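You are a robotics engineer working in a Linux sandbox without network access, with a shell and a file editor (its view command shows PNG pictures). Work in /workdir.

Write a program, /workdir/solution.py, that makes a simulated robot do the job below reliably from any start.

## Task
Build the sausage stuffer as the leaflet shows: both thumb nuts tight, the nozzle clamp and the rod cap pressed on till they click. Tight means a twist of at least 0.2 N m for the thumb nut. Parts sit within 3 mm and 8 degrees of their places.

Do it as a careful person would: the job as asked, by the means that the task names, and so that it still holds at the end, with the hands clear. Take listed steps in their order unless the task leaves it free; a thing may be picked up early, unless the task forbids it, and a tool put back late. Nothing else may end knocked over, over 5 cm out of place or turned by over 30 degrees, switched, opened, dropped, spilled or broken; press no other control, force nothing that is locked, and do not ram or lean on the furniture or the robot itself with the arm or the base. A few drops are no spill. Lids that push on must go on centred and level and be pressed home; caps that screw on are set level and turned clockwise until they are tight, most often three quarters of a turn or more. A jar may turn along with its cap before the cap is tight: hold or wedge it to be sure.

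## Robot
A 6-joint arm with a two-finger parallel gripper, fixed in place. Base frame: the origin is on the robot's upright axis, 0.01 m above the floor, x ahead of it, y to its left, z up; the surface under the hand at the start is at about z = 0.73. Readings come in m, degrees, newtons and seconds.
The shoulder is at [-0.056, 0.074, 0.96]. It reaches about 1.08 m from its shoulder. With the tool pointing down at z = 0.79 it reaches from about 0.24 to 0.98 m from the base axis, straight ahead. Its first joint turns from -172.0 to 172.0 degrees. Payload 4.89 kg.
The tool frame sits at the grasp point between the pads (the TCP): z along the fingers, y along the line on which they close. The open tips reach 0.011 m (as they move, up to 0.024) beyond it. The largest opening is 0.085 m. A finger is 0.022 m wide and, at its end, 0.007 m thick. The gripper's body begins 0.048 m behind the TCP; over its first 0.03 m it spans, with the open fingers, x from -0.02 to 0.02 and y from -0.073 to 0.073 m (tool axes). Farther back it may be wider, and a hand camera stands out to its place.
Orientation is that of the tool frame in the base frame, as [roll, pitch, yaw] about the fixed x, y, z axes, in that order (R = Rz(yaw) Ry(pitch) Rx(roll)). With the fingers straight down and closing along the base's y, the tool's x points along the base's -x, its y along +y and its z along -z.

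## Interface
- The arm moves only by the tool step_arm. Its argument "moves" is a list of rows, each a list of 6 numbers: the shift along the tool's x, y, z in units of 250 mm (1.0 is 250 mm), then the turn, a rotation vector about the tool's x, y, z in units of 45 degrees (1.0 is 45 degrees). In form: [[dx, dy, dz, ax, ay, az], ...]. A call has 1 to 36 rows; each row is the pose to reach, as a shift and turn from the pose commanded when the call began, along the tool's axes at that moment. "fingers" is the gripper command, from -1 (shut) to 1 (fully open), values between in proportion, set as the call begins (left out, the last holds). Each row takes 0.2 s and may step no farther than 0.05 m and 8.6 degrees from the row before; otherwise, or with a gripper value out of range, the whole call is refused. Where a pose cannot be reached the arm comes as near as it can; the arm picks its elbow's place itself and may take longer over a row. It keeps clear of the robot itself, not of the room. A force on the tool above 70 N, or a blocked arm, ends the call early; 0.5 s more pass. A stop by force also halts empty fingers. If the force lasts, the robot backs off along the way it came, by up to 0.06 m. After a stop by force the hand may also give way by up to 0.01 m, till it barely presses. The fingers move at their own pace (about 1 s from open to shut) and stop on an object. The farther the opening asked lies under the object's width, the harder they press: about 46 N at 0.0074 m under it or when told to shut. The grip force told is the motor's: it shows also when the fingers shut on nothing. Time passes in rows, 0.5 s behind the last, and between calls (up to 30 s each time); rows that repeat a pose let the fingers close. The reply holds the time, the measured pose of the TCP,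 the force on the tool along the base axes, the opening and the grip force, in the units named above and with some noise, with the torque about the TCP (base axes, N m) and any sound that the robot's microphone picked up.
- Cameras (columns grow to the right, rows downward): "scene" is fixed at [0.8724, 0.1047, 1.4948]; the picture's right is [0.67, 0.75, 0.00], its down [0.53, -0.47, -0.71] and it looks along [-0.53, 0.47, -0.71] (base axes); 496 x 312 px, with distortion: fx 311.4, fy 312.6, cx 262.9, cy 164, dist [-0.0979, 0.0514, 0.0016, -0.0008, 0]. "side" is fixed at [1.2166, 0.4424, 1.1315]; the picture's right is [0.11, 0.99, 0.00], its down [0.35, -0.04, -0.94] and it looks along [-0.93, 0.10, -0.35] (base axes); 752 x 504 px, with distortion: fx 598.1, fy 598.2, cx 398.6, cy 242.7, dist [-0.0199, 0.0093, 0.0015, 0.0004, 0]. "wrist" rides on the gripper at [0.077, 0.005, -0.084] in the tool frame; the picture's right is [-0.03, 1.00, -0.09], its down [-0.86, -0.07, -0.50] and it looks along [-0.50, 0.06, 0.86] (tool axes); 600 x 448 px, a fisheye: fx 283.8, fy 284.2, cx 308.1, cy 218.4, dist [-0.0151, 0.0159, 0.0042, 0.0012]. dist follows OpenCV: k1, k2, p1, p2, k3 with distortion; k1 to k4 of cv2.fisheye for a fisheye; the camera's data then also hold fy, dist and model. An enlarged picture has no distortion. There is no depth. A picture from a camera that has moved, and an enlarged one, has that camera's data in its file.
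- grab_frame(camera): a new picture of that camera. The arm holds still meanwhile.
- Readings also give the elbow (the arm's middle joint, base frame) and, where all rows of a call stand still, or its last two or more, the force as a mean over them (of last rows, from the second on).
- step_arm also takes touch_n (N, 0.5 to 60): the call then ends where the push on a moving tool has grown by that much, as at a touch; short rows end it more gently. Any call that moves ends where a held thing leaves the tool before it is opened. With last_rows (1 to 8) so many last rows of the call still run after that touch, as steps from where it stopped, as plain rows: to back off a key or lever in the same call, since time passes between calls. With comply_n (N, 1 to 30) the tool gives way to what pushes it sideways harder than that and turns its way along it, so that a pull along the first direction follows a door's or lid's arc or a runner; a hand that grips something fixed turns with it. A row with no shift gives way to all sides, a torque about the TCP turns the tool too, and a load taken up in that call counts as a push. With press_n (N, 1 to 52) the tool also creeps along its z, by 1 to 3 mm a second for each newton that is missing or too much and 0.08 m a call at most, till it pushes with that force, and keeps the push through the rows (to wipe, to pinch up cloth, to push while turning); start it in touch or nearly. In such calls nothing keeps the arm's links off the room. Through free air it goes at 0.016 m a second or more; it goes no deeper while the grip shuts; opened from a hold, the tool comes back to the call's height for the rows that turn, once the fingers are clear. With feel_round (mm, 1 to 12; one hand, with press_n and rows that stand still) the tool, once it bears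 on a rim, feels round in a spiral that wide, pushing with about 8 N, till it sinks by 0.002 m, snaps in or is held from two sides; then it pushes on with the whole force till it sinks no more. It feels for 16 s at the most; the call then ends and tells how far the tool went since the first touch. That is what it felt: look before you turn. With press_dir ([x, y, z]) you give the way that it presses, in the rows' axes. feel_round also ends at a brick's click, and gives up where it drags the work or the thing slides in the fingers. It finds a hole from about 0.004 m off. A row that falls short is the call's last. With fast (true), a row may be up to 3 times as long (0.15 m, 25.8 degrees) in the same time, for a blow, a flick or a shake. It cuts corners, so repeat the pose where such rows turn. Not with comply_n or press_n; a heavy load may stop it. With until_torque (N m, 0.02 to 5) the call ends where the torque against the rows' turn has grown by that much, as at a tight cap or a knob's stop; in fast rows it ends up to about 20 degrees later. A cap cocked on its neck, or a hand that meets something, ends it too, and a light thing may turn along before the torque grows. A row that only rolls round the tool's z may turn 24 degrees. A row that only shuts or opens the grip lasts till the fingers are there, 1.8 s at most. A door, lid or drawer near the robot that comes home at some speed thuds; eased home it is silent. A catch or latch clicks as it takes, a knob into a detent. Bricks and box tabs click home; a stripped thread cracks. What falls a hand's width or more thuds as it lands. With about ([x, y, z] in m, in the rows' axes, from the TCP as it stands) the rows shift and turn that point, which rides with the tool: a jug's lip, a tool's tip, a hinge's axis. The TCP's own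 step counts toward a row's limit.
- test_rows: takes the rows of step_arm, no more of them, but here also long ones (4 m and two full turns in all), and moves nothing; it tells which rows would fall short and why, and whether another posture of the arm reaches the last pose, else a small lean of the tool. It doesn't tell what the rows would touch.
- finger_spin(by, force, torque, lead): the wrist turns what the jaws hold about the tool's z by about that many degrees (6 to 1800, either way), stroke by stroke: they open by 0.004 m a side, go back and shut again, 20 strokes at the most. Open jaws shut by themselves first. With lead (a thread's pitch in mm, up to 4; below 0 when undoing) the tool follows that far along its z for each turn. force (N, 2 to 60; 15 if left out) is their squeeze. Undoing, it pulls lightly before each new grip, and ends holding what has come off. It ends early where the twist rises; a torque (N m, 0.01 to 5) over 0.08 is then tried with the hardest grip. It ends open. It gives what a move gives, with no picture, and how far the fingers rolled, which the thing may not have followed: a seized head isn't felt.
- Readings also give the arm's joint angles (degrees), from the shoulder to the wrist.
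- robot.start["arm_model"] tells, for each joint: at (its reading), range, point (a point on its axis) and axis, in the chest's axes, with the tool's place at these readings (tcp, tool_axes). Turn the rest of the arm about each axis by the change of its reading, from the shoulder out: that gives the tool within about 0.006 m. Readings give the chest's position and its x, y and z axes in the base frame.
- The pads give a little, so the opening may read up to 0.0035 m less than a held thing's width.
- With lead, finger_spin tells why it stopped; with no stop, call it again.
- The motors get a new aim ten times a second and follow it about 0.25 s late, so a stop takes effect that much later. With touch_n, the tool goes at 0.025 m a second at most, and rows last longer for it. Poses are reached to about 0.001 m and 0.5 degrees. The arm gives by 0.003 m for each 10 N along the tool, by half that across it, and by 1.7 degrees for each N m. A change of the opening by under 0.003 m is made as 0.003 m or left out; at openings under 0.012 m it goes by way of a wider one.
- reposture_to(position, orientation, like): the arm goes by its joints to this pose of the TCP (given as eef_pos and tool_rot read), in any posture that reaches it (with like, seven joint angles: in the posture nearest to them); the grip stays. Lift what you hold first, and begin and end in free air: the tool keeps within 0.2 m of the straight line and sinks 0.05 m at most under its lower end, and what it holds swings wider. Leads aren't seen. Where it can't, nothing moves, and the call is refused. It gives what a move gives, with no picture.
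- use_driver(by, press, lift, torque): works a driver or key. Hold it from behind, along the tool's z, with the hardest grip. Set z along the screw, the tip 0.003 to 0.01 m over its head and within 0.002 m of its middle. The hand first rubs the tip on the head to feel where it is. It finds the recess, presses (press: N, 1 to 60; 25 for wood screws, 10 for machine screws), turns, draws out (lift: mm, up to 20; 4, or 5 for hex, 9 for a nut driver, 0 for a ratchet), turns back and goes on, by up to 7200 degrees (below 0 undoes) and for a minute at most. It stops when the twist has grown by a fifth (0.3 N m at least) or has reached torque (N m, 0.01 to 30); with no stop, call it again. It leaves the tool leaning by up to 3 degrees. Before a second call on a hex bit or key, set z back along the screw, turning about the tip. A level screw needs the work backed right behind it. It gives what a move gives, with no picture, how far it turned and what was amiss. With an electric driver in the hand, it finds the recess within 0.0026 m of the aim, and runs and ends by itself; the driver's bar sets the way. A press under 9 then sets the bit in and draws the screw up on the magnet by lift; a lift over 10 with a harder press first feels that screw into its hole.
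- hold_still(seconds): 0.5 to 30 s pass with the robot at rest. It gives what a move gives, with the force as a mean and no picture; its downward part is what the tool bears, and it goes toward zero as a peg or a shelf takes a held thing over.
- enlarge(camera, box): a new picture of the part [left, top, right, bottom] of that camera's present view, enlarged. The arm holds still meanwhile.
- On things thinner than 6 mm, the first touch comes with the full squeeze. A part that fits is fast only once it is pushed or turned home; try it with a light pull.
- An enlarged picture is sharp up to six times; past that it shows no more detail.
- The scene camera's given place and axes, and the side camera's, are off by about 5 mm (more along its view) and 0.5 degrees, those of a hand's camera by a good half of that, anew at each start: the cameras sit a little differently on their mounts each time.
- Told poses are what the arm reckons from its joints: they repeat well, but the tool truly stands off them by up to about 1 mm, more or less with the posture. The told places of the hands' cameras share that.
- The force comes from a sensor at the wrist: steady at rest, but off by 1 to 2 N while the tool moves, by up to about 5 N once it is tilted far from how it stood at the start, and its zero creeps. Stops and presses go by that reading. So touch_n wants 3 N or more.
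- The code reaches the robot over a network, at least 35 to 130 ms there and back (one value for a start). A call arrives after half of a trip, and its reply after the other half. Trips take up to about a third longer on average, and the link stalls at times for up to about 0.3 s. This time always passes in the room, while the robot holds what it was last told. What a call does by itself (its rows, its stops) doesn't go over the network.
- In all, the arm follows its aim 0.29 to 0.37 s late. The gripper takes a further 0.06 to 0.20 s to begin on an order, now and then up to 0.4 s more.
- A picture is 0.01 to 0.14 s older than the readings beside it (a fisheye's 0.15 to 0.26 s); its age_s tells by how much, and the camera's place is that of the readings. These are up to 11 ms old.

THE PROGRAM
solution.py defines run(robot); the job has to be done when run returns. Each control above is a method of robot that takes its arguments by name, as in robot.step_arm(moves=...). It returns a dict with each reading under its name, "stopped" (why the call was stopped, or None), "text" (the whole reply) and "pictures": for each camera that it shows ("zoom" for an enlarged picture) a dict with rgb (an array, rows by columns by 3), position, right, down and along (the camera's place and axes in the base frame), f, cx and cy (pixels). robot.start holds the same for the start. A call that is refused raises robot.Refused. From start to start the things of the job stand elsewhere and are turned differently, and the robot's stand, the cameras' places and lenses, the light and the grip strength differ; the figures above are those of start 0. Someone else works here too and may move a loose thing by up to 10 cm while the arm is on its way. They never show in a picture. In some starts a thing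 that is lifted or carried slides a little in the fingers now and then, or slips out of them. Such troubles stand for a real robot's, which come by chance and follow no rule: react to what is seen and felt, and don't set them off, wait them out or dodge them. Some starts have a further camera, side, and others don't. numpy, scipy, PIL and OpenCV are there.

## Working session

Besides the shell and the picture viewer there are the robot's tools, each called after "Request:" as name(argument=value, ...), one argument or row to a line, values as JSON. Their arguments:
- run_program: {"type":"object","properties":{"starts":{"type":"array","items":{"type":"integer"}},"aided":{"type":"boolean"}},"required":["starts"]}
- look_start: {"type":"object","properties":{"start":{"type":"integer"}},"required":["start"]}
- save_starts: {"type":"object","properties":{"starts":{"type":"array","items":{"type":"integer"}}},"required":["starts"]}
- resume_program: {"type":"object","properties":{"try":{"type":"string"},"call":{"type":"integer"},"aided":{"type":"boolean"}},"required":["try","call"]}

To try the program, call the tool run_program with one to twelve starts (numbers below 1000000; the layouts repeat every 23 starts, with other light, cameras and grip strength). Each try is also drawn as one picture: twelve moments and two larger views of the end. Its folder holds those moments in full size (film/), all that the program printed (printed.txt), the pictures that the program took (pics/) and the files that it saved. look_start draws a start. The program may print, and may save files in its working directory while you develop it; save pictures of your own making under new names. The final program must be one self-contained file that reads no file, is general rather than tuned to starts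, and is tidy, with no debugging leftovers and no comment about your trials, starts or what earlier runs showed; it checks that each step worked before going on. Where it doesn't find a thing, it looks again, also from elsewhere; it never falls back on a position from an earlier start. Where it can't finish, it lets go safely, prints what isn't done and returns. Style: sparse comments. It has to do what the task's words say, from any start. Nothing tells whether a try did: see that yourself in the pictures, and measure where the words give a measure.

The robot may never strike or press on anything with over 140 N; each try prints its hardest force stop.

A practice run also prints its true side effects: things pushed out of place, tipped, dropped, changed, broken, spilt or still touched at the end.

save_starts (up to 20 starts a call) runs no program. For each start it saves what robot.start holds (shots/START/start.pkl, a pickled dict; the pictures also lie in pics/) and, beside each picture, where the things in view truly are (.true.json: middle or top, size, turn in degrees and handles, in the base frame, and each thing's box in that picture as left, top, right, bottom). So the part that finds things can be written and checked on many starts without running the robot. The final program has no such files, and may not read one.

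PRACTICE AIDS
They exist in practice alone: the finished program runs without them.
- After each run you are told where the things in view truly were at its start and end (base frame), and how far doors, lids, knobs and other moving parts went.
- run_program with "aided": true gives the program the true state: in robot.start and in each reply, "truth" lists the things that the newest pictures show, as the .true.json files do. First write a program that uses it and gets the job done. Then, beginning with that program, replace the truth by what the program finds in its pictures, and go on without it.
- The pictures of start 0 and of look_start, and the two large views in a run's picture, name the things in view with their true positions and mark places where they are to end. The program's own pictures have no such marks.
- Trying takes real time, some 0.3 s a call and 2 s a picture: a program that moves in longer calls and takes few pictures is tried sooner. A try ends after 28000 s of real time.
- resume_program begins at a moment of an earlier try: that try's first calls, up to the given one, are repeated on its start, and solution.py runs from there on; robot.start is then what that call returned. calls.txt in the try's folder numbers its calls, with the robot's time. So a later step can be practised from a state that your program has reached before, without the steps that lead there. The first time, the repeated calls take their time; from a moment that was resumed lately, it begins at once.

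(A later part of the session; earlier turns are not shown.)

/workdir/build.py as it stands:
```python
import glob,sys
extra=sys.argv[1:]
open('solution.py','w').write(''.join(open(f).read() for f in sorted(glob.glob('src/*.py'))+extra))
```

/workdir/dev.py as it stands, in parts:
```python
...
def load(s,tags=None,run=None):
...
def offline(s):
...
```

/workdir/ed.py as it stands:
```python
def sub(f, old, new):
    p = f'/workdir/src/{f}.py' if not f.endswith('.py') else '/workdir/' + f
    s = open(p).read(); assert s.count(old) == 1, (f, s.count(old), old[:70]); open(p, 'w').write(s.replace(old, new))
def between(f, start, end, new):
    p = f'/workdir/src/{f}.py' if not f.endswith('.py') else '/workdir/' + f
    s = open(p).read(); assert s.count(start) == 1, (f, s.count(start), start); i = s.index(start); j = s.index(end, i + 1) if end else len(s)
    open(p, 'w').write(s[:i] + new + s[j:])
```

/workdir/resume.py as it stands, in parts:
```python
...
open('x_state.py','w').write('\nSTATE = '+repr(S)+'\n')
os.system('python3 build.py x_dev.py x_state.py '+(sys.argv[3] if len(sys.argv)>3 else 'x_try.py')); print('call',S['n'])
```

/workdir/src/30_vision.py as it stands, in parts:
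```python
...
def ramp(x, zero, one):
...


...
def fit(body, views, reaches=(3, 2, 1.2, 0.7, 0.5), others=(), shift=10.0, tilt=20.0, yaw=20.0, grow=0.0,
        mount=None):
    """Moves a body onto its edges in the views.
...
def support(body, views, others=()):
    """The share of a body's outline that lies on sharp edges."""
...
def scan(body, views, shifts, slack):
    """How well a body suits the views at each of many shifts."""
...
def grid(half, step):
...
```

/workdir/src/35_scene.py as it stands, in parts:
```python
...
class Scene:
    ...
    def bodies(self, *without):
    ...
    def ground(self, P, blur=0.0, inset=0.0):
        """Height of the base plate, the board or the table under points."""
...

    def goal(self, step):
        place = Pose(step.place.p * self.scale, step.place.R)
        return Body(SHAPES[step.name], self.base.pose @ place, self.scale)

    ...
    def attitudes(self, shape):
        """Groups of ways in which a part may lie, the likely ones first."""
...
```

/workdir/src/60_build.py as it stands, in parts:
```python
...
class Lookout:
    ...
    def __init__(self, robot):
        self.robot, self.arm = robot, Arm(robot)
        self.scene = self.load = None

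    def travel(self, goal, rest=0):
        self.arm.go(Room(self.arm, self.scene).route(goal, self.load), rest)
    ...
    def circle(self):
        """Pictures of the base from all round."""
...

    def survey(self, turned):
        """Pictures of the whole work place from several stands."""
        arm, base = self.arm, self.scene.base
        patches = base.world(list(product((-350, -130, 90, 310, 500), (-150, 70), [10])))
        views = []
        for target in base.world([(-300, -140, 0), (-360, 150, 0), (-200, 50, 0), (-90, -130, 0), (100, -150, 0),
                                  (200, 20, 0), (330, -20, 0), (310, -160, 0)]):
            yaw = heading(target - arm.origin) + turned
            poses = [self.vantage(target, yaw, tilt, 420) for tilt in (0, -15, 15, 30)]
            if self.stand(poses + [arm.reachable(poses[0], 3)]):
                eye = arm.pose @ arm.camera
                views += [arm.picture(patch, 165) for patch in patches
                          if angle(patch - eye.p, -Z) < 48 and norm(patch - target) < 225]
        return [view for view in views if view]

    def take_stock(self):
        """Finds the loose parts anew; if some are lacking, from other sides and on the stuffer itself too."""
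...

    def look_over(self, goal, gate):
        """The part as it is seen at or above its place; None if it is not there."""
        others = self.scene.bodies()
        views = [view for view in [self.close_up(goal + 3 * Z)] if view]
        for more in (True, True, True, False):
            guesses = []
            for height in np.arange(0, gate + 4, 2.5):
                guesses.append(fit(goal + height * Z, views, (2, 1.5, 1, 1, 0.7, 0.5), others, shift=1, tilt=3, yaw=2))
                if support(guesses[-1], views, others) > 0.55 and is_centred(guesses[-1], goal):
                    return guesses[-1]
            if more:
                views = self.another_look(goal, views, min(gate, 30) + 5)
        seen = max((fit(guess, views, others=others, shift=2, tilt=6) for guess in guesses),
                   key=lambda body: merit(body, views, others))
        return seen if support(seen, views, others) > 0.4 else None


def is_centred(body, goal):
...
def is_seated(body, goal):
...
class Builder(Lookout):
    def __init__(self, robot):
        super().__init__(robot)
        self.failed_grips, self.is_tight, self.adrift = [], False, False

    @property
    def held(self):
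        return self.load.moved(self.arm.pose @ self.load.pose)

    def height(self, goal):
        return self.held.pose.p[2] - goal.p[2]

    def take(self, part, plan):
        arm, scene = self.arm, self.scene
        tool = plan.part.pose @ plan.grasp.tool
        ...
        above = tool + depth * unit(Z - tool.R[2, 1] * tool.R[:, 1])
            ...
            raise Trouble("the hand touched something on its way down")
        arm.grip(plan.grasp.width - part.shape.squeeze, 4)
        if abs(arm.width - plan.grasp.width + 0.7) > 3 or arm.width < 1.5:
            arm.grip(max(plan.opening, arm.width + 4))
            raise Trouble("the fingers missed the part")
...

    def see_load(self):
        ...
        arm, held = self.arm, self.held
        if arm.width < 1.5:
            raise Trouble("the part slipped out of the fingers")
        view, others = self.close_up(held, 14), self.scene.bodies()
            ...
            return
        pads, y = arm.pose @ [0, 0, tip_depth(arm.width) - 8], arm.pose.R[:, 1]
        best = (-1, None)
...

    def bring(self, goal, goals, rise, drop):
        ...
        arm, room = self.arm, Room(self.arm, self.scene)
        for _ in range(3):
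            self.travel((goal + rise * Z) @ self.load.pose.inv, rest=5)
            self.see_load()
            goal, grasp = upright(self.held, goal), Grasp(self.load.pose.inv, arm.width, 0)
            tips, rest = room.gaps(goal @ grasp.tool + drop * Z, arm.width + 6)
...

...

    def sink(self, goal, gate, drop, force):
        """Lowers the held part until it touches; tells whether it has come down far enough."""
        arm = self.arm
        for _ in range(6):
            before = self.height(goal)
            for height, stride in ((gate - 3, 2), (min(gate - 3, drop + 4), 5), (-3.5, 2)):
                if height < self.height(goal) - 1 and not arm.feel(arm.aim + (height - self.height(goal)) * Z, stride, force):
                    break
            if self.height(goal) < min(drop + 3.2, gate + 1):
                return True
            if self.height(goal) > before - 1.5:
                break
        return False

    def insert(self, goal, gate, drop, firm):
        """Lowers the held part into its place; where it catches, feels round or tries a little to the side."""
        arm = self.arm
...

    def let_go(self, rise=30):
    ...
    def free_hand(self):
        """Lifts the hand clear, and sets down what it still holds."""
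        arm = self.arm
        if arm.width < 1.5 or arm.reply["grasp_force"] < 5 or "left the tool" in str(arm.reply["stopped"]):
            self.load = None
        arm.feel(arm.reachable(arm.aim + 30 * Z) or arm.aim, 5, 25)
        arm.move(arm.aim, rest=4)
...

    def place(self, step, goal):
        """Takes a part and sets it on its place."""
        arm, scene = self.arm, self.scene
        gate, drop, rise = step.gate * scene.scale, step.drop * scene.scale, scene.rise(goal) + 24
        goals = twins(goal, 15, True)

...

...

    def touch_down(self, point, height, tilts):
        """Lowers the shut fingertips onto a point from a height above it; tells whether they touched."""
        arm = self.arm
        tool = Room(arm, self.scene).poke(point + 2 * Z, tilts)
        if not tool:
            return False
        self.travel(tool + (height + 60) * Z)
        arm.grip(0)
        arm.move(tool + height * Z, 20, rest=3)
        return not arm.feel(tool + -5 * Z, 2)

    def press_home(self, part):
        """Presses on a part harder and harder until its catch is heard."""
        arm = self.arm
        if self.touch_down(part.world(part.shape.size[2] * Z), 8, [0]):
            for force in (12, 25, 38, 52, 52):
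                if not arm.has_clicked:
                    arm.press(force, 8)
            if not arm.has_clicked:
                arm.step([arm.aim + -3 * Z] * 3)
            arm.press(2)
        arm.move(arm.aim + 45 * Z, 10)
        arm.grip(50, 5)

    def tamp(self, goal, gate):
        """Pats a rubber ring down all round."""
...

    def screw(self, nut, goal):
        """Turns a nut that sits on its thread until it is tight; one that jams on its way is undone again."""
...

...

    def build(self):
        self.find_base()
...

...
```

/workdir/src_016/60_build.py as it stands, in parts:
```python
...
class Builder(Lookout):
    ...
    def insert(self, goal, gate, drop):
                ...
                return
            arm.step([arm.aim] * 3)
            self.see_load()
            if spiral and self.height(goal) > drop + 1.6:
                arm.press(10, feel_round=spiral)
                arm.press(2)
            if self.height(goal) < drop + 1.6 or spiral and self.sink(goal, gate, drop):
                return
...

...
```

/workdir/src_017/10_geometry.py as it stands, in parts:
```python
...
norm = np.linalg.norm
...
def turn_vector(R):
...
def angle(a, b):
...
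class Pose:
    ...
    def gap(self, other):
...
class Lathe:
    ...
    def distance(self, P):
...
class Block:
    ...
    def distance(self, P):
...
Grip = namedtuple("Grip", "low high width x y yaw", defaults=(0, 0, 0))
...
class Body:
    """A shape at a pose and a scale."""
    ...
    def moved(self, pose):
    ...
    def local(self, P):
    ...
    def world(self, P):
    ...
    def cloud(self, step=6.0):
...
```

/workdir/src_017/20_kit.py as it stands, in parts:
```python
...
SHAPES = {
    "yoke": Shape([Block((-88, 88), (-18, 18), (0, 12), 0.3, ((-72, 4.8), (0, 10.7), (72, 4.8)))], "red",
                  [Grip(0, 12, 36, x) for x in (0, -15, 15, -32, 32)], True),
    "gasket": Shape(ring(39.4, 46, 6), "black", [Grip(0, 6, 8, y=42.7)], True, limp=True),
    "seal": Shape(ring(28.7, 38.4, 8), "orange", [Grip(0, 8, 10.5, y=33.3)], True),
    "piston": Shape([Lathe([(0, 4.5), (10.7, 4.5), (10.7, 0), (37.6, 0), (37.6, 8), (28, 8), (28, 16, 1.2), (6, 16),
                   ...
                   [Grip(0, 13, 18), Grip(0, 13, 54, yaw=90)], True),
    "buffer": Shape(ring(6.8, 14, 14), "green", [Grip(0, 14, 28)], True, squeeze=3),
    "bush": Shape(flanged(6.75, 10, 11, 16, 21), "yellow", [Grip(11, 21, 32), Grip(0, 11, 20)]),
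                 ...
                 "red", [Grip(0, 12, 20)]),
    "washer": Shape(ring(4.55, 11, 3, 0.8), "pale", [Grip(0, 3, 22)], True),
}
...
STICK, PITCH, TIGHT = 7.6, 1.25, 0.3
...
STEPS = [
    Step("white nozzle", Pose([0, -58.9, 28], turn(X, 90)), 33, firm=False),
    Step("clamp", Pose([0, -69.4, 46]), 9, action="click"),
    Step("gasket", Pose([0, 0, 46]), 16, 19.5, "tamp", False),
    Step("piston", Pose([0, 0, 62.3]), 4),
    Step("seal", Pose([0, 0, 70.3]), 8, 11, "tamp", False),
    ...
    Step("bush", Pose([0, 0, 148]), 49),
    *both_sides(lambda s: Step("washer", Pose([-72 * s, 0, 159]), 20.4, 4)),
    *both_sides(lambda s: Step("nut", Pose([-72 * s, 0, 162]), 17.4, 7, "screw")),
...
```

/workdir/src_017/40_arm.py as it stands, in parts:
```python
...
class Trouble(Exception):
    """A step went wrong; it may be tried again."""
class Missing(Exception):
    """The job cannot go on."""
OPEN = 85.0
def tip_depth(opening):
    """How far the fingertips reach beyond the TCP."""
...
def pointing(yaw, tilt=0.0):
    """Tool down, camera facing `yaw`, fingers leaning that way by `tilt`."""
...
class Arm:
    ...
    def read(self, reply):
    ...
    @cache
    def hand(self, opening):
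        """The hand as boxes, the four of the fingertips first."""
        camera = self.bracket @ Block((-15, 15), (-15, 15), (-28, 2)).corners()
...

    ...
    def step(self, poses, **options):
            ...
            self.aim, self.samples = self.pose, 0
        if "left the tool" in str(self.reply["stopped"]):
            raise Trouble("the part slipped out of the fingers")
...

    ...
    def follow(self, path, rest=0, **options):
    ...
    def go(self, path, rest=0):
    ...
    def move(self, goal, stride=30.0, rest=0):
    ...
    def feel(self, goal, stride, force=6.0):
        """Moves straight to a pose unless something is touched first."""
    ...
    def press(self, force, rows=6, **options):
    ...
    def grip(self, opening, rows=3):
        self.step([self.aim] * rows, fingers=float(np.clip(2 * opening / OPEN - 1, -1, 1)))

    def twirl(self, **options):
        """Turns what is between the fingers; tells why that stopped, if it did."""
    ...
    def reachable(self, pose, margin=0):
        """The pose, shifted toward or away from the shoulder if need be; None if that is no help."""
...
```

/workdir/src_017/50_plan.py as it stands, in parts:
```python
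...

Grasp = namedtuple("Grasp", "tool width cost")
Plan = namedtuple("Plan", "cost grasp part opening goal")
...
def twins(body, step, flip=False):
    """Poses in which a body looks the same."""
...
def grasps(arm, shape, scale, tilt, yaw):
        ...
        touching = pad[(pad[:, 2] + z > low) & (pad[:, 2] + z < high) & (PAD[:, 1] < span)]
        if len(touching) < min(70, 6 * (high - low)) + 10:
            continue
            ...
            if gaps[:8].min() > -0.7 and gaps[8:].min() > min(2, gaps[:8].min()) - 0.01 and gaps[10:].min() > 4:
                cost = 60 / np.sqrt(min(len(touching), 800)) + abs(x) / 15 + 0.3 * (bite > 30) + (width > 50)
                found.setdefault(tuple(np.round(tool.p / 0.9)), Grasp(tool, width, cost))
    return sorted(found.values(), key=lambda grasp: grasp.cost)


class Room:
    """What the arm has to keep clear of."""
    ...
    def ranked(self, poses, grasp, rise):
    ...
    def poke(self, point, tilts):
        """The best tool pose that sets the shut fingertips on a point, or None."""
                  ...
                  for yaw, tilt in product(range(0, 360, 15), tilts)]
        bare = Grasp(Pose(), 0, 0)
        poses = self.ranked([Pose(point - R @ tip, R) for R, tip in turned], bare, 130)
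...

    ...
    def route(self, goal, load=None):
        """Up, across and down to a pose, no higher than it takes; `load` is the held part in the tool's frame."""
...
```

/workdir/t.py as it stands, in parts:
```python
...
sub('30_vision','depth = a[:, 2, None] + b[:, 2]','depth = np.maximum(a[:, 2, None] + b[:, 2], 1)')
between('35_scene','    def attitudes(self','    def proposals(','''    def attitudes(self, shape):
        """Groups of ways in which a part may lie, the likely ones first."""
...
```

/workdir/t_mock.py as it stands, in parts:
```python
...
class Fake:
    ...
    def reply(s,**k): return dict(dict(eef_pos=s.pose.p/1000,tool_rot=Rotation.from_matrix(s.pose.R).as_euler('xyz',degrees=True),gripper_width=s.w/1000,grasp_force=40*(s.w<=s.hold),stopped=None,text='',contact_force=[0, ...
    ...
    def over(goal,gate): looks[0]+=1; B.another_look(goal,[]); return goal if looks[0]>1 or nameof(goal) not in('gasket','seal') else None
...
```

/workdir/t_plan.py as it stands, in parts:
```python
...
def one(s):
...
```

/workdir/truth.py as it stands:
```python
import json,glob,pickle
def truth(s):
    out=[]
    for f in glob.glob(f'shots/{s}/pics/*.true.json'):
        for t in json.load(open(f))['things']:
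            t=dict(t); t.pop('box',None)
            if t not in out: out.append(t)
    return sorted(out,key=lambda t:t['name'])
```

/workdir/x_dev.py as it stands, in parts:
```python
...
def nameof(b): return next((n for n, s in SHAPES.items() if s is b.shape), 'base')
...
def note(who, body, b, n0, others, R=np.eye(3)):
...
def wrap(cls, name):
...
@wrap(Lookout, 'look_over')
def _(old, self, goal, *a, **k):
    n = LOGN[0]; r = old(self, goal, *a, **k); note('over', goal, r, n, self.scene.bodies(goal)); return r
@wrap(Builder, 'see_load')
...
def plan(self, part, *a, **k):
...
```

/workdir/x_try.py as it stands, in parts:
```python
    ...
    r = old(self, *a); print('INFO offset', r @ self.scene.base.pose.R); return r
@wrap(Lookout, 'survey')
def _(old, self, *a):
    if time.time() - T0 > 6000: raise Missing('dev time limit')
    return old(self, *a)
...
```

```bash
cd /workdir && export OMP_NUM_THREADS=1 OPENBLAS_NUM_THREADS=1 && python3 - <<'E'
from ed import *
# kit
sub('20_kit','True, squeeze=3),','True, squeeze=6),')
sub('20_kit','[Grip(0, 3, 22)], True),','[Grip(0, 3, 22)], True, squeeze=2.5),')
sub('20_kit','159]), 20.4, 4)),','159]), 20.4, 8)),')
# arm
sub('40_arm','''    @cache
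    def hand(''','''    @property
    def is_holding(self):
        return self.width > 1.5 and self.reply["grasp_force"] > 4

    @cache
    def hand(''')
sub('40_arm','''if "left the tool" in str(self.reply["stopped"]):''','''if "left the tool" in str(self.reply["stopped"]) and "fingers" not in options:''')
sub('40_arm','''        self.step([self.aim] * rows, fingers=float(np.clip(2 * opening / OPEN - 1, -1, 1)))
''','''        for _ in range(3):
            if self.step([self.aim] * rows, fingers=float(np.clip(2 * opening / OPEN - 1, -1, 1))):
                break
''')
# plan
sub('50_plan','if len(touching) < min(70, 6 * (high - low)) + 10:','if len(touching) < min(80, 10.5 * (high - low - 2.3)):')
sub('50_plan','''                cost = 60 / np.sqrt(min(len(touching), 800)) + abs(x) / 15 + 0.3 * (bite > 30) + (width > 50)
''','''                cost = (60 / np.sqrt(min(len(touching), 800)) + abs(x) / 15 + (width > 50)
                        + 0.3 * (bite > 30) + 3 * ramp(bite, 6.5, 2))
''')
# scene
sub('35_scene','''    def goal(self, step):
        place =''','''    def follow(self, base):
        """Moves the base to a new pose, and its board and the parts with it."""
        motion = base.pose @ self.base.pose.inv
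        self.base, self.sticks = base, self.sticks.moved(base.pose)
        self.loose, self.fitted = ([part.moved(motion @ part.pose) for part in parts] for parts in (self.loose, self.fitted))

    @property
    def goal(self):
        """The next part as it is to sit."""
        step = STEPS[len(self.fitted)]
        place =''')
# build
sub('60_build','''    def survey(self, turned):''','''    def follow_base(self):
        """Measures the base anew, since its board is loose; tells whether it has been pushed."""
        old, views = self.scene.base, self.circle()
        others, shifts = self.scene.bodies(old), grid(100, 4)
        guesses = [fit(old + shift, views, (5, 4, 3, 2, 1.5, 1, 0.7, 0.5), others, shift=(6, 6, 0), tilt=0)
                   for shift in (0, shifts[scan(old, views, shifts, 4).argmax()])]
        self.scene.follow(max(guesses + [old], key=lambda base: support(base, views, others)))
        return max(old.pose.gap(self.scene.base.pose)) > 0.7

    def survey(self, turned):''')
sub('60_build','''    def look_over(self, goal, gate):
        """The part as it is seen at or above its place; None if it is not there."""
        others = self.scene.bodies()
''','''    def look_over(self, gate):
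        """The next part as it is seen at or above its place; None if it is not there."""
        goal, others = self.scene.goal, self.scene.bodies()
''')
sub('60_build','''        arm.grip(plan.grasp.width - part.shape.squeeze, 4)
        if abs(arm.width - plan.grasp.width + 0.7) > 3 or arm.width < 1.5:
''','''        if depth < 16:
            arm.feel(tool + -3.5 * Z, 1, 3)
        arm.grip(plan.grasp.width - part.shape.squeeze, 4)
        give = part.shape.squeeze if part.shape.squeeze < OPEN else 3
        if not arm.is_holding or not -2.3 < plan.grasp.width - arm.width < give + 0.7:
''')
between('60_build','    def sink(self','    def insert(self','''    def sink(self, goal, gate, drop, force):
        """Lowers the held part until it touches, or is to be dropped; tells whether it has come down far enough."""
        arm = self.arm
        stages = [(drop, 2)] if drop > gate else [(gate - 3, 2), (min(gate - 3, drop + 4), 5), (-3.5, 2)]
        for _ in range(6):
            before = self.height(goal)
            for height, stride in stages:
                if height < self.height(goal) - 1 and not arm.feel(arm.aim + (height - self.height(goal)) * Z, stride, force):
                    break
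            if self.height(goal) < drop + 3.2:
                return True
            if self.height(goal) > before - 1.5:
                break
        return False

''')
between('60_build','        if arm.width < 1.5 or arm.reply["grasp_force"] < 5','        arm.feel(arm.reachable(arm.aim + 30','''        arm.step([arm.aim] * 3)
        if not arm.is_holding:
            self.load = None
        elif not self.load:
            arm.grip(arm.width + 12)
''')
sub('60_build','''        if arm.width < 1.5:
            raise Trouble("the part slipped''','''        if not arm.is_holding:
            raise Trouble("the part slipped''')
sub('60_build','''        self.load = None
        arm.grip(arm.width + 8)
''','''        self.load = None
        arm.grip(arm.width + 8)
''')
sub('60_build','''    def place(self, step, goal):
        """Takes a part and sets it on its place."""
        arm, scene = self.arm, self.scene
''','''    def place(self, step):
        """Takes a part and sets it on its place."""
        arm, scene, goal = self.arm, self.scene, self.scene.goal
''')
between('60_build','    def touch_down(self','    def tamp(self','''    def touch_down(self, point, height, tilts):
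        """Lowers the shut fingertips onto a point from a height above it; tells whether there was room."""
        arm = self.arm
        tool = Room(arm, self.scene).poke(point + 2 * Z, tilts)
        if tool:
            self.travel(tool + (height + 60) * Z)
            arm.grip(0)
            arm.move(tool + height * Z, 20, rest=3)
            arm.feel(tool + -5 * Z, 2)
        return tool is not None

    def press_home(self, part):
        """Presses on a part harder and harder until its catch is heard."""
        arm = self.arm
        if self.touch_down(part.world(part.shape.size[2] * Z), 8, [0]):
            for force in (12, 25, 38, 52, 52):
                if not arm.has_clicked:
                    arm.press(force, 8)
            if not arm.has_clicked:
                arm.step([arm.aim + -3 * Z] * 3)
            arm.press(2)
            arm.move(arm.aim + 45 * Z, 10)
            arm.grip(50, 5)

''')
between('60_build','    def screw(self','    def build(self','''    def screw(self, nut):
        """Turns a nut that sits on its thread until it is tight; one that has jammed on its way is undone first."""
        arm, room, width = self.arm, Room(self.arm, self.scene), nut.size[0]
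        grasp = Grasp(Pose((nut.size[2] - 9 + tip_depth(width)) * Z, pointing(0)), width, 0)
        poses = room.ranked(twins(nut.moved(Pose(nut.middle - nut.size[2] / 2 * Z)), 15), grasp, 40)
        if not poses:
            raise Trouble("the nut is out of reach")
        tool = poses[0][1] @ grasp.tool
        arm.grip(width + 12, 1)
        self.travel(tool + 20 * Z, rest=3)
        arm.move(tool, 5, rest=3)
        if self.is_tight:
            arm.twirl(by=-720, force=15, torque=2 * TIGHT, lead=-PITCH)
        for _ in range(6):
            why = arm.twirl(by=1800, force=15, torque=TIGHT, lead=PITCH)
            if why:
                break
        self.is_tight = "torque asked" in why
        self.let_go()
        self.follow_base()

    def finish(self, step, laid):
        """Checks a part that has left the hand and makes it fast; tells whether the step is done."""
        scene = self.scene
        for look in range(4):
            seen = self.look_over(step.gate)
            if laid and not (seen and is_centred(seen, scene.goal)) and self.follow_base():
                seen = self.look_over(step.gate)
            is_fast = {"click": self.arm.has_clicked, "screw": self.is_tight}.get(step.action, True)
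            if seen and is_seated(seen, scene.goal) and is_fast:
                return True
            engaged = look < 3 and seen and is_centred(seen, scene.goal)
            if engaged and step.action == "click":
                self.press_home(seen)
            elif engaged and step.action == "screw":
                self.screw(seen)
            elif look == 0 and laid and step.action == "tamp":
                self.tamp(scene.goal, step.gate)
            else:
                break
        if seen:
            scene.loose.append(seen)
        else:
            self.take_stock()
        return False

    def fit_part(self, step):
        self.failed_grips = []
        for attempt in range(12):
            try:
                if attempt:
                    self.free_hand()
                    self.follow_base()
                laid = not self.adrift
                if laid:
                    self.place(step)
                done = self.finish(step, laid)
                self.adrift = False
                if done:
                    return self.scene.fitted.append(self.scene.goal)
            except Trouble as trouble:
                print(f"{step.name}: {trouble}; trying again")
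        raise Missing(f"the {step.name} could not be fitted")

''')
sub('x_dev.py','''def _(old, self, goal, *a, **k):
    n = LOGN[0]; r = old(self, goal, *a, **k); note('over\'''','''def _(old, self, *a, **k):
    goal = self.scene.goal; n = LOGN[0]; r = old(self, *a, **k); note('over\'''')
sub('x_try.py','''@wrap(Lookout, 'survey')''','''@wrap(Lookout, 'follow_base')
def _(old, self):
    b = self.scene.base; r = old(self); n = self.scene.base; print('INFO follow', n.pose.p - b.pose.p, turn_vector(n.pose.R @ b.pose.R.T)); return r
@wrap(Lookout, 'survey')''')
E
cat t_mock.py; cat t_plan.py | head -40; ./sl 017_start49 508 516 200; ./sl 017_start3 164 173
```

```text
"""control flow with a kinematic fake robot, no pictures"""
from dev import *
class Fake:
    class Refused(Exception): pass
    def __init__(s,start): s.start=start; s.pose=Pose(1000*np.array(start['eef_pos']),Rotation.from_euler('xyz',start['tool_rot'],degrees=True).as_matrix()); s.w=85; s.hold=0; s.n=0; s.rows=0; s.touch=False
    def reply(s,**k): return dict(dict(eef_pos=s.pose.p/1000,tool_rot=Rotation.from_matrix(s.pose.R).as_euler('xyz',degrees=True),gripper_width=s.w/1000,grasp_force=40*(s.w<=s.hold),stopped=None,text='',contact_force=[0,0,0],wrist_torque=[0,0,0]),**k)
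    def step_arm(s,moves,fingers=None,**k):
        assert 1<=len(moves)<=36; p0=s.pose; s.n+=1; s.rows+=len(moves)
        for m in moves:
            p=p0@Pose(250*np.array(m[:3]),spin(np.radians(45)*np.array(m[3:]))); d,a=s.pose.gap(p); assert d<=50 and a<=8.6,(d,a); s.pose=p
        if fingers is not None:
            w=(fingers+1)*42.5
            if w>s.hold: s.hold=0
            s.w=max(w,s.hold)
        return s.reply(**({'heard':'snap'} if k.get('press_n',0)>30 else {}),stopped='touch' if s.touch and 'touch_n' in k else None)
    def finger_spin(s,**k): s.pose=s.pose+-6*Z; return s.reply(stopped='the twist at the wrist rose to the torque asked for')
def one(s):
    arm,sc=offline(s); r=Fake(arm.robot.start); B=Builder(r); B.scene=sc; log=[]
    B.arm.picture=lambda *a:None
    def inspect(p): B.another_look(p,[]); return p
    B.inspect=inspect; looks=[0]
    def over(goal,gate): looks[0]+=1; B.another_look(goal,[]); return goal if looks[0]>1 or nameof(goal) not in('gasket','seal') else None
    B.look_over=over; grip=B.arm.grip; take=B.take; td=B.touch_down
    def take2(part,plan):
        log.append('%s %.1f'%(nameof(part)[:5],plan.cost))
        def g(o,*a):
            if o<plan.grasp.width: r.hold=plan.grasp.width
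            grip(o,*a)
        B.arm.grip=g; take(part,plan); B.arm.grip=grip
    def td2(*a): r.touch=True; x=td(*a); r.touch=False; log.append('poke' if x else 'NOPOKE'); return x
    B.take=take2; B.touch_down=td2; t=time.time()
    for st in STEPS: looks[0]=0; B.fit_part(st)
    B.withdraw(); return f'{s}: {" | ".join(log)} calls {r.n} rows {r.rows} {time.time()-t:.0f}s'
import faulthandler; faulthandler.dump_traceback_later(130,exit=True); print(one(int(sys.argv[1])))
from dev import *
def one(s):
    arm,scene=offline(s); out=f'start {s}: '
    for st in STEPS:
        t=time.time(); part=[b for b in scene.loose if b.shape is SHAPES[st.name]][0]; goal=scene.goal(st); rise=scene.rise(goal)
        room=Room(arm,scene,part); p=room.plan(part,[g+st.drop*scene.scale*Z for g in twins(goal,15,True)],rise+24)
        if p: out+=f'{st.name[:5]} c{p.cost:.1f} g{p.grasp.cost:.1f} t{np.degrees(np.arctan2(p.grasp.tool.axis[0],-p.grasp.tool.axis[2])):.0f} {time.time()-t:.0f}s| '
        else: out+=f'{st.name} NONE {time.time()-t:.0f}s| '
        scene.loose.remove(part); scene.fitted.append(goal)
    return out+'\n'
from multiprocessing import Pool
print(''.join(Pool(2).map(one,[int(a) for a in sys.argv[1:]])))
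 #509 t1338 1 {fingers: 0.02} p[817.2 479. 871.4] F[-0.3 -0.1 0.4] w43.2 g0 
 #510 t1342 19 p[756.5 430.6 803.4] F[ 0.1 -0.1 0.1] w42.8 g0 
 #512 t1344 5 {tn: 6.0} p[756.5 430.5 783.8] F[-0.2 -0.1 0.7] w42.8 g0 
 #513 t1346 4 {fingers: -0.43} p[756.5 430.5 784. ] F[-0.2 -0.2 1. ] w26.0 g12 
 #514 t1348 5 {tn: 15} p[756.4 430.7 804.2] F[-0.3 0.1 0.1] w26.0 g13 
 #515 t1351 22 p[ 575.4 555.2 1026.9] F[0.1 0.1 0.6] w24.1 g0 {stopped: stopped in row 13: the held thing left the tool; the commanded pose is now the measured one, heard: thud}
buffer: the part slipped out of the fingers; trying again
 #516 t1353 7 {tn: 25} p[ 575.3 554.8 1057. ] F[-0.3 0.3 -0.4] w24.1 g0 
 #165 t285 1 {tn: 6.0} p[514.5 540.3 847.6] F[-0.6 0.2 -0.4] w7.2 g97 
 #166 t287 6 {tn: 4.5} p[514.7 540.6 840.8] F[0. 0.3 0.5] w7.2 g96 {TOUCH"}
 #167 t288 3 {tn: 4.5} p[514.7 540.5 840.8] F[0.1 0.4 0.3] w7.2 g96 {TOUCH"}
SINK False h 16.9
 #168 t289 2 {tn: 6.0} p[514.7 537.6 847.6] F[ 0.1 0.3 -0.4] w7.2 g97 
 #169 t291 4 p[514.7 537.6 847.6] F[-0. 0.2 -0.4] w7.2 g97 
SEE load gasket [170] d[0. 0. 0.] rot[0. 0. 0.] tilt 0.1 sup 0.17
 #171 t292 1 {tn: 6.0} p[515.8 537.1 847.3] F[-0.2 0.6 -0.6] w7.2 g96 
 #172 t294 6 {tn: 4.5} p[516.1 537.2 840.6] F[-0.2 0.6 0.9] w7.2 g97 {TOUCH"}
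 #173 t295 3 {tn: 4.5} p[516.1 537.2 840.6] F[-0.2 0.5 0.5] w7.2 g96 {TOUCH"}
SINK False h 16.7
```

```bash
cd /workdir && export OMP_NUM_THREADS=1 OPENBLAS_NUM_THREADS=1 && python3 - <<'E'
from ed import *
sub('50_plan','Grasp = namedtuple("Grasp", "tool width cost")','Grasp = namedtuple("Grasp", "tool width cost bite", defaults=(0, 0))')
sub('50_plan','Grasp(tool, width, cost))','Grasp(tool, width, cost, bite))')
sub('50_plan','Grasp(Pose(), 0, 0)','Grasp(Pose(), 0)')
sub('60_build','''        if depth < 16:
            arm.feel(tool + -3.5 * Z, 1, 3)''','''        if plan.grasp.bite < 4:
            arm.feel(tool + -3 * Z, 1, 3)''')
s=open('src/60_build.py').read().replace('arm.width, 0)','arm.width)').replace('pointing(0)), width, 0)','pointing(0)), width)'); open('src/60_build.py','w').write(s)
sub('t_mock.py','def over(goal,gate): looks','def over(gate): goal=sc.goal; looks')
sub('t_mock.py','B.look_over=over;','B.look_over=over; B.follow_base=lambda:False;')
sub('t_mock.py','import faulthandler; faulthandler.dump_traceback_later(130,exit=True); print(one(int(sys.argv[1])))','if __name__=="__main__":\n    import faulthandler; faulthandler.dump_traceback_later(130,exit=True); print(one(int(sys.argv[1])))')
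sub('t_plan.py','scene.goal(st)','scene.goal')
E
python3 t_mock.py 5
cat > t_drop.py <<'E'
"""Monte Carlo: can a dropped part be planned back?  t_drop.py seed n [steps]"""
from t_mock import *
import signal,io,contextlib
def case(seed,only=None):
    rng=np.random.default_rng(seed); s=int(rng.choice([0,2,3,4,5,6,7])); k=int(rng.choice(only)) if only else int(rng.integers(20))
    arm,sc=offline(s); r=Fake(arm.robot.start); B=Builder(r); B.scene=sc; log=[]
    for st in STEPS[:k]:
        p=[b for b in sc.loose if b.shape is SHAPES[st.name]]
        if p: sc.loose.remove(p[0])
        sc.fitted.append(sc.goal)
    st=STEPS[k]; old=[b for b in sc.loose if b.shape is SHAPES[st.name]]
    for o in old: sc.loose.remove(o)
    att=sc.attitudes(SHAPES[st.name]); goal=sc.goal
    for _ in range(500):
        g=att[int(rng.random()<0.6)] or att[0]; R=g[rng.integers(len(g))]
        if st.name in('washer','gasket','seal') or (st.name=='yoke' and abs(R[2,0])>.5): R=att[0][rng.integers(len(att[0]))]
        u=rng.random()**.6; xy=old[0].middle*(1-u)+goal.middle*u+rng.normal(0,35,3)
        b=Body(SHAPES[st.name],Pose(R=R),sc.scale); b+=(xy-b.middle)*[1,1,0]; P=b.cloud(); gr=sc.ground(P)
        b+=(gr-P[:,2]).max()*Z; P=b.cloud()
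        if np.ptp(gr)<1 and sc.base.local(b.middle)[1]>-235 and sc.keep_out.distance(P).min()>0 and all(o.distance(P).min()>0.2 and b.distance(o.cloud()).min()>.2 for o in sc.bodies()+[sc.sticks] if norm(o.middle-b.middle)<b.extent+1.5*o.extent): break
    sc.loose.append(b); B.arm.picture=lambda *a:None; B.inspect=lambda p:p; B.look_over=lambda g:sc.goal; B.follow_base=lambda:False; grip=B.arm.grip; take=B.take
    def take2(part,plan):
        log.append('%s %.1f/%.0f'%(nameof(part)[:5],plan.cost,plan.grasp.bite))
        def g(o,*a):
            if o<plan.grasp.width: r.hold=plan.grasp.width
            grip(o,*a)
        B.arm.grip=g
        try: take(part,plan)
        finally: B.arm.grip=grip
    B.take=take2; t=time.time(); res='ok'
    try: B.place(st)
    except (Trouble,Missing) as e: res='FAIL '+str(e)[:40]
    return f'{seed} s{s} {k} {st.name} at {sc.base.local(b.middle).round().astype(int).tolist()} tilt {angle(b.pose.axis,Z):.0f}: {res} {log} {time.time()-t:.0f}s'
if __name__=='__main__':
    for seed in range(int(sys.argv[1]),int(sys.argv[1])+int(sys.argv[2])): print(case(seed,[int(a) for a in sys.argv[3:]]),flush=True)
E
timeout 100 python3 t_drop.py 0 10
```

```text
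5: white 5.9 | clamp 3.4 | poke | gaske 4.4 | NOPOKE | NOPOKE | NOPOKE | NOPOKE | NOPOKE | poke | poke | poke | pisto 2.3 | seal 13.2 | poke | poke | poke | poke | poke | poke | poke | poke | disc 6.7 | barre 7.4 | sleev 4.2 | sleev 4.2 | yoke 4.5 | bush 4.2 | washe 7.7 | washe 5.9 | nut 2.9 | nut 3.0 | buffe 4.0 | palm  3.6 | cap 3.3 | poke | blue  2.6 | yello 2.4 calls 494 rows 3676 49s
0 s6 12 washer at [149, -134, 1] tilt 0: ok ['washe 11.1/2'] 6s
1 s4 10 bush at [53, -137, 16] tilt 90: ok ['bush 4.6/10', 'bush 8.1/8'] 6s
2 s6 5 disc at [-163, 4, 14] tilt 149: FAIL the part sits badly in the fingers ['disc 12.1/12'] 3s
3 s6 1 clamp at [122, -84, 27] tilt 90: FAIL there is no way to bring the part to its ['pisto 2.3/22', 'sleev 2.1/30', 'sleev 2.2/30', 'sleev 2.2/30'] 31s
4 s6 18 blue nozzle at [-260, -14, 40] tilt 0: ok ['blue  2.6/22'] 1s
5 s5 16 palm grip at [-155, -38, 28] tilt 90: ok ['palm  6.0/22'] 1s
6 s4 10 bush at [65, -146, 14] tilt 61: ok ['bush 7.4/8'] 6s
7 s7 12 washer at [108, -146, 1] tilt 0: ok ['washe 10.8/2'] 5s
8 s6 6 barrel at [-182, -15, 48] tilt 0: ok ['barre 7.5/12'] 4s
9 s3 17 cap at [301, -218, 0] tilt 0: ok ['cap 3.5/8'] 1s
```

```bash
cd /workdir && export OMP_NUM_THREADS=1 OPENBLAS_NUM_THREADS=1 && cat > x_fault.py <<'E'


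# dev only: drop parts on purpose, and skip the slow screwing
FAULT = dict(p=0.35, rng=None, done=set())
@wrap(Builder, 'bring')
def _(old, B, goal, goals, rise, drop):
    arm, k = B.arm, len(B.scene.fitted)
    if FAULT['rng'] is None: FAULT['rng'] = np.random.default_rng(int(abs(B.robot.start['pictures']['scene']['position'][0]) * 1e4))
    rng = FAULT['rng']
    if k not in FAULT['done']:
        FAULT['done'].add(k)
        if rng.random() < FAULT['p'] + 0.25 * (k == 11):
            path = Room(arm, B.scene).route((goal + rise * Z) @ B.load.pose.inv, B.load); i = int(rng.integers(1, len(path) - 1))
            arm.go(path[:i]); w = arm.width
            arm.step([path[i]] * 3, fingers=float(min(1, 2 * (w + 8) / OPEN - 1)))
            print(f'INJECT {nameof(B.load)} at {B.scene.base.local(B.held.middle).round()}')
            arm.grip(0)
            if not arm.is_holding: raise Trouble('injected')
    return old(B, goal, goals, rise, drop)
@wrap(Builder, 'finish')
def _(old, B, step, laid):
    if step.action == 'screw' and laid:
        seen = B.look_over(step.gate)
        if seen and is_centred(seen, B.scene.goal): return True
    return old(B, step, laid)
E
sed -i 's/T0 > 6000/T0 > 5400/' x_try.py
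python3 build.py x_dev.py x_try.py x_fault.py && python3 -c "import solution"
mkdir -p mc && cp -r src dev.py t_mock.py t_drop.py mc/ 
nohup python3 t_drop.py 100 200 > mc1.txt 2>&1 &
nohup python3 t_drop.py 300 200 > mc2.txt 2>&1 &
```

```text
(no output)
```

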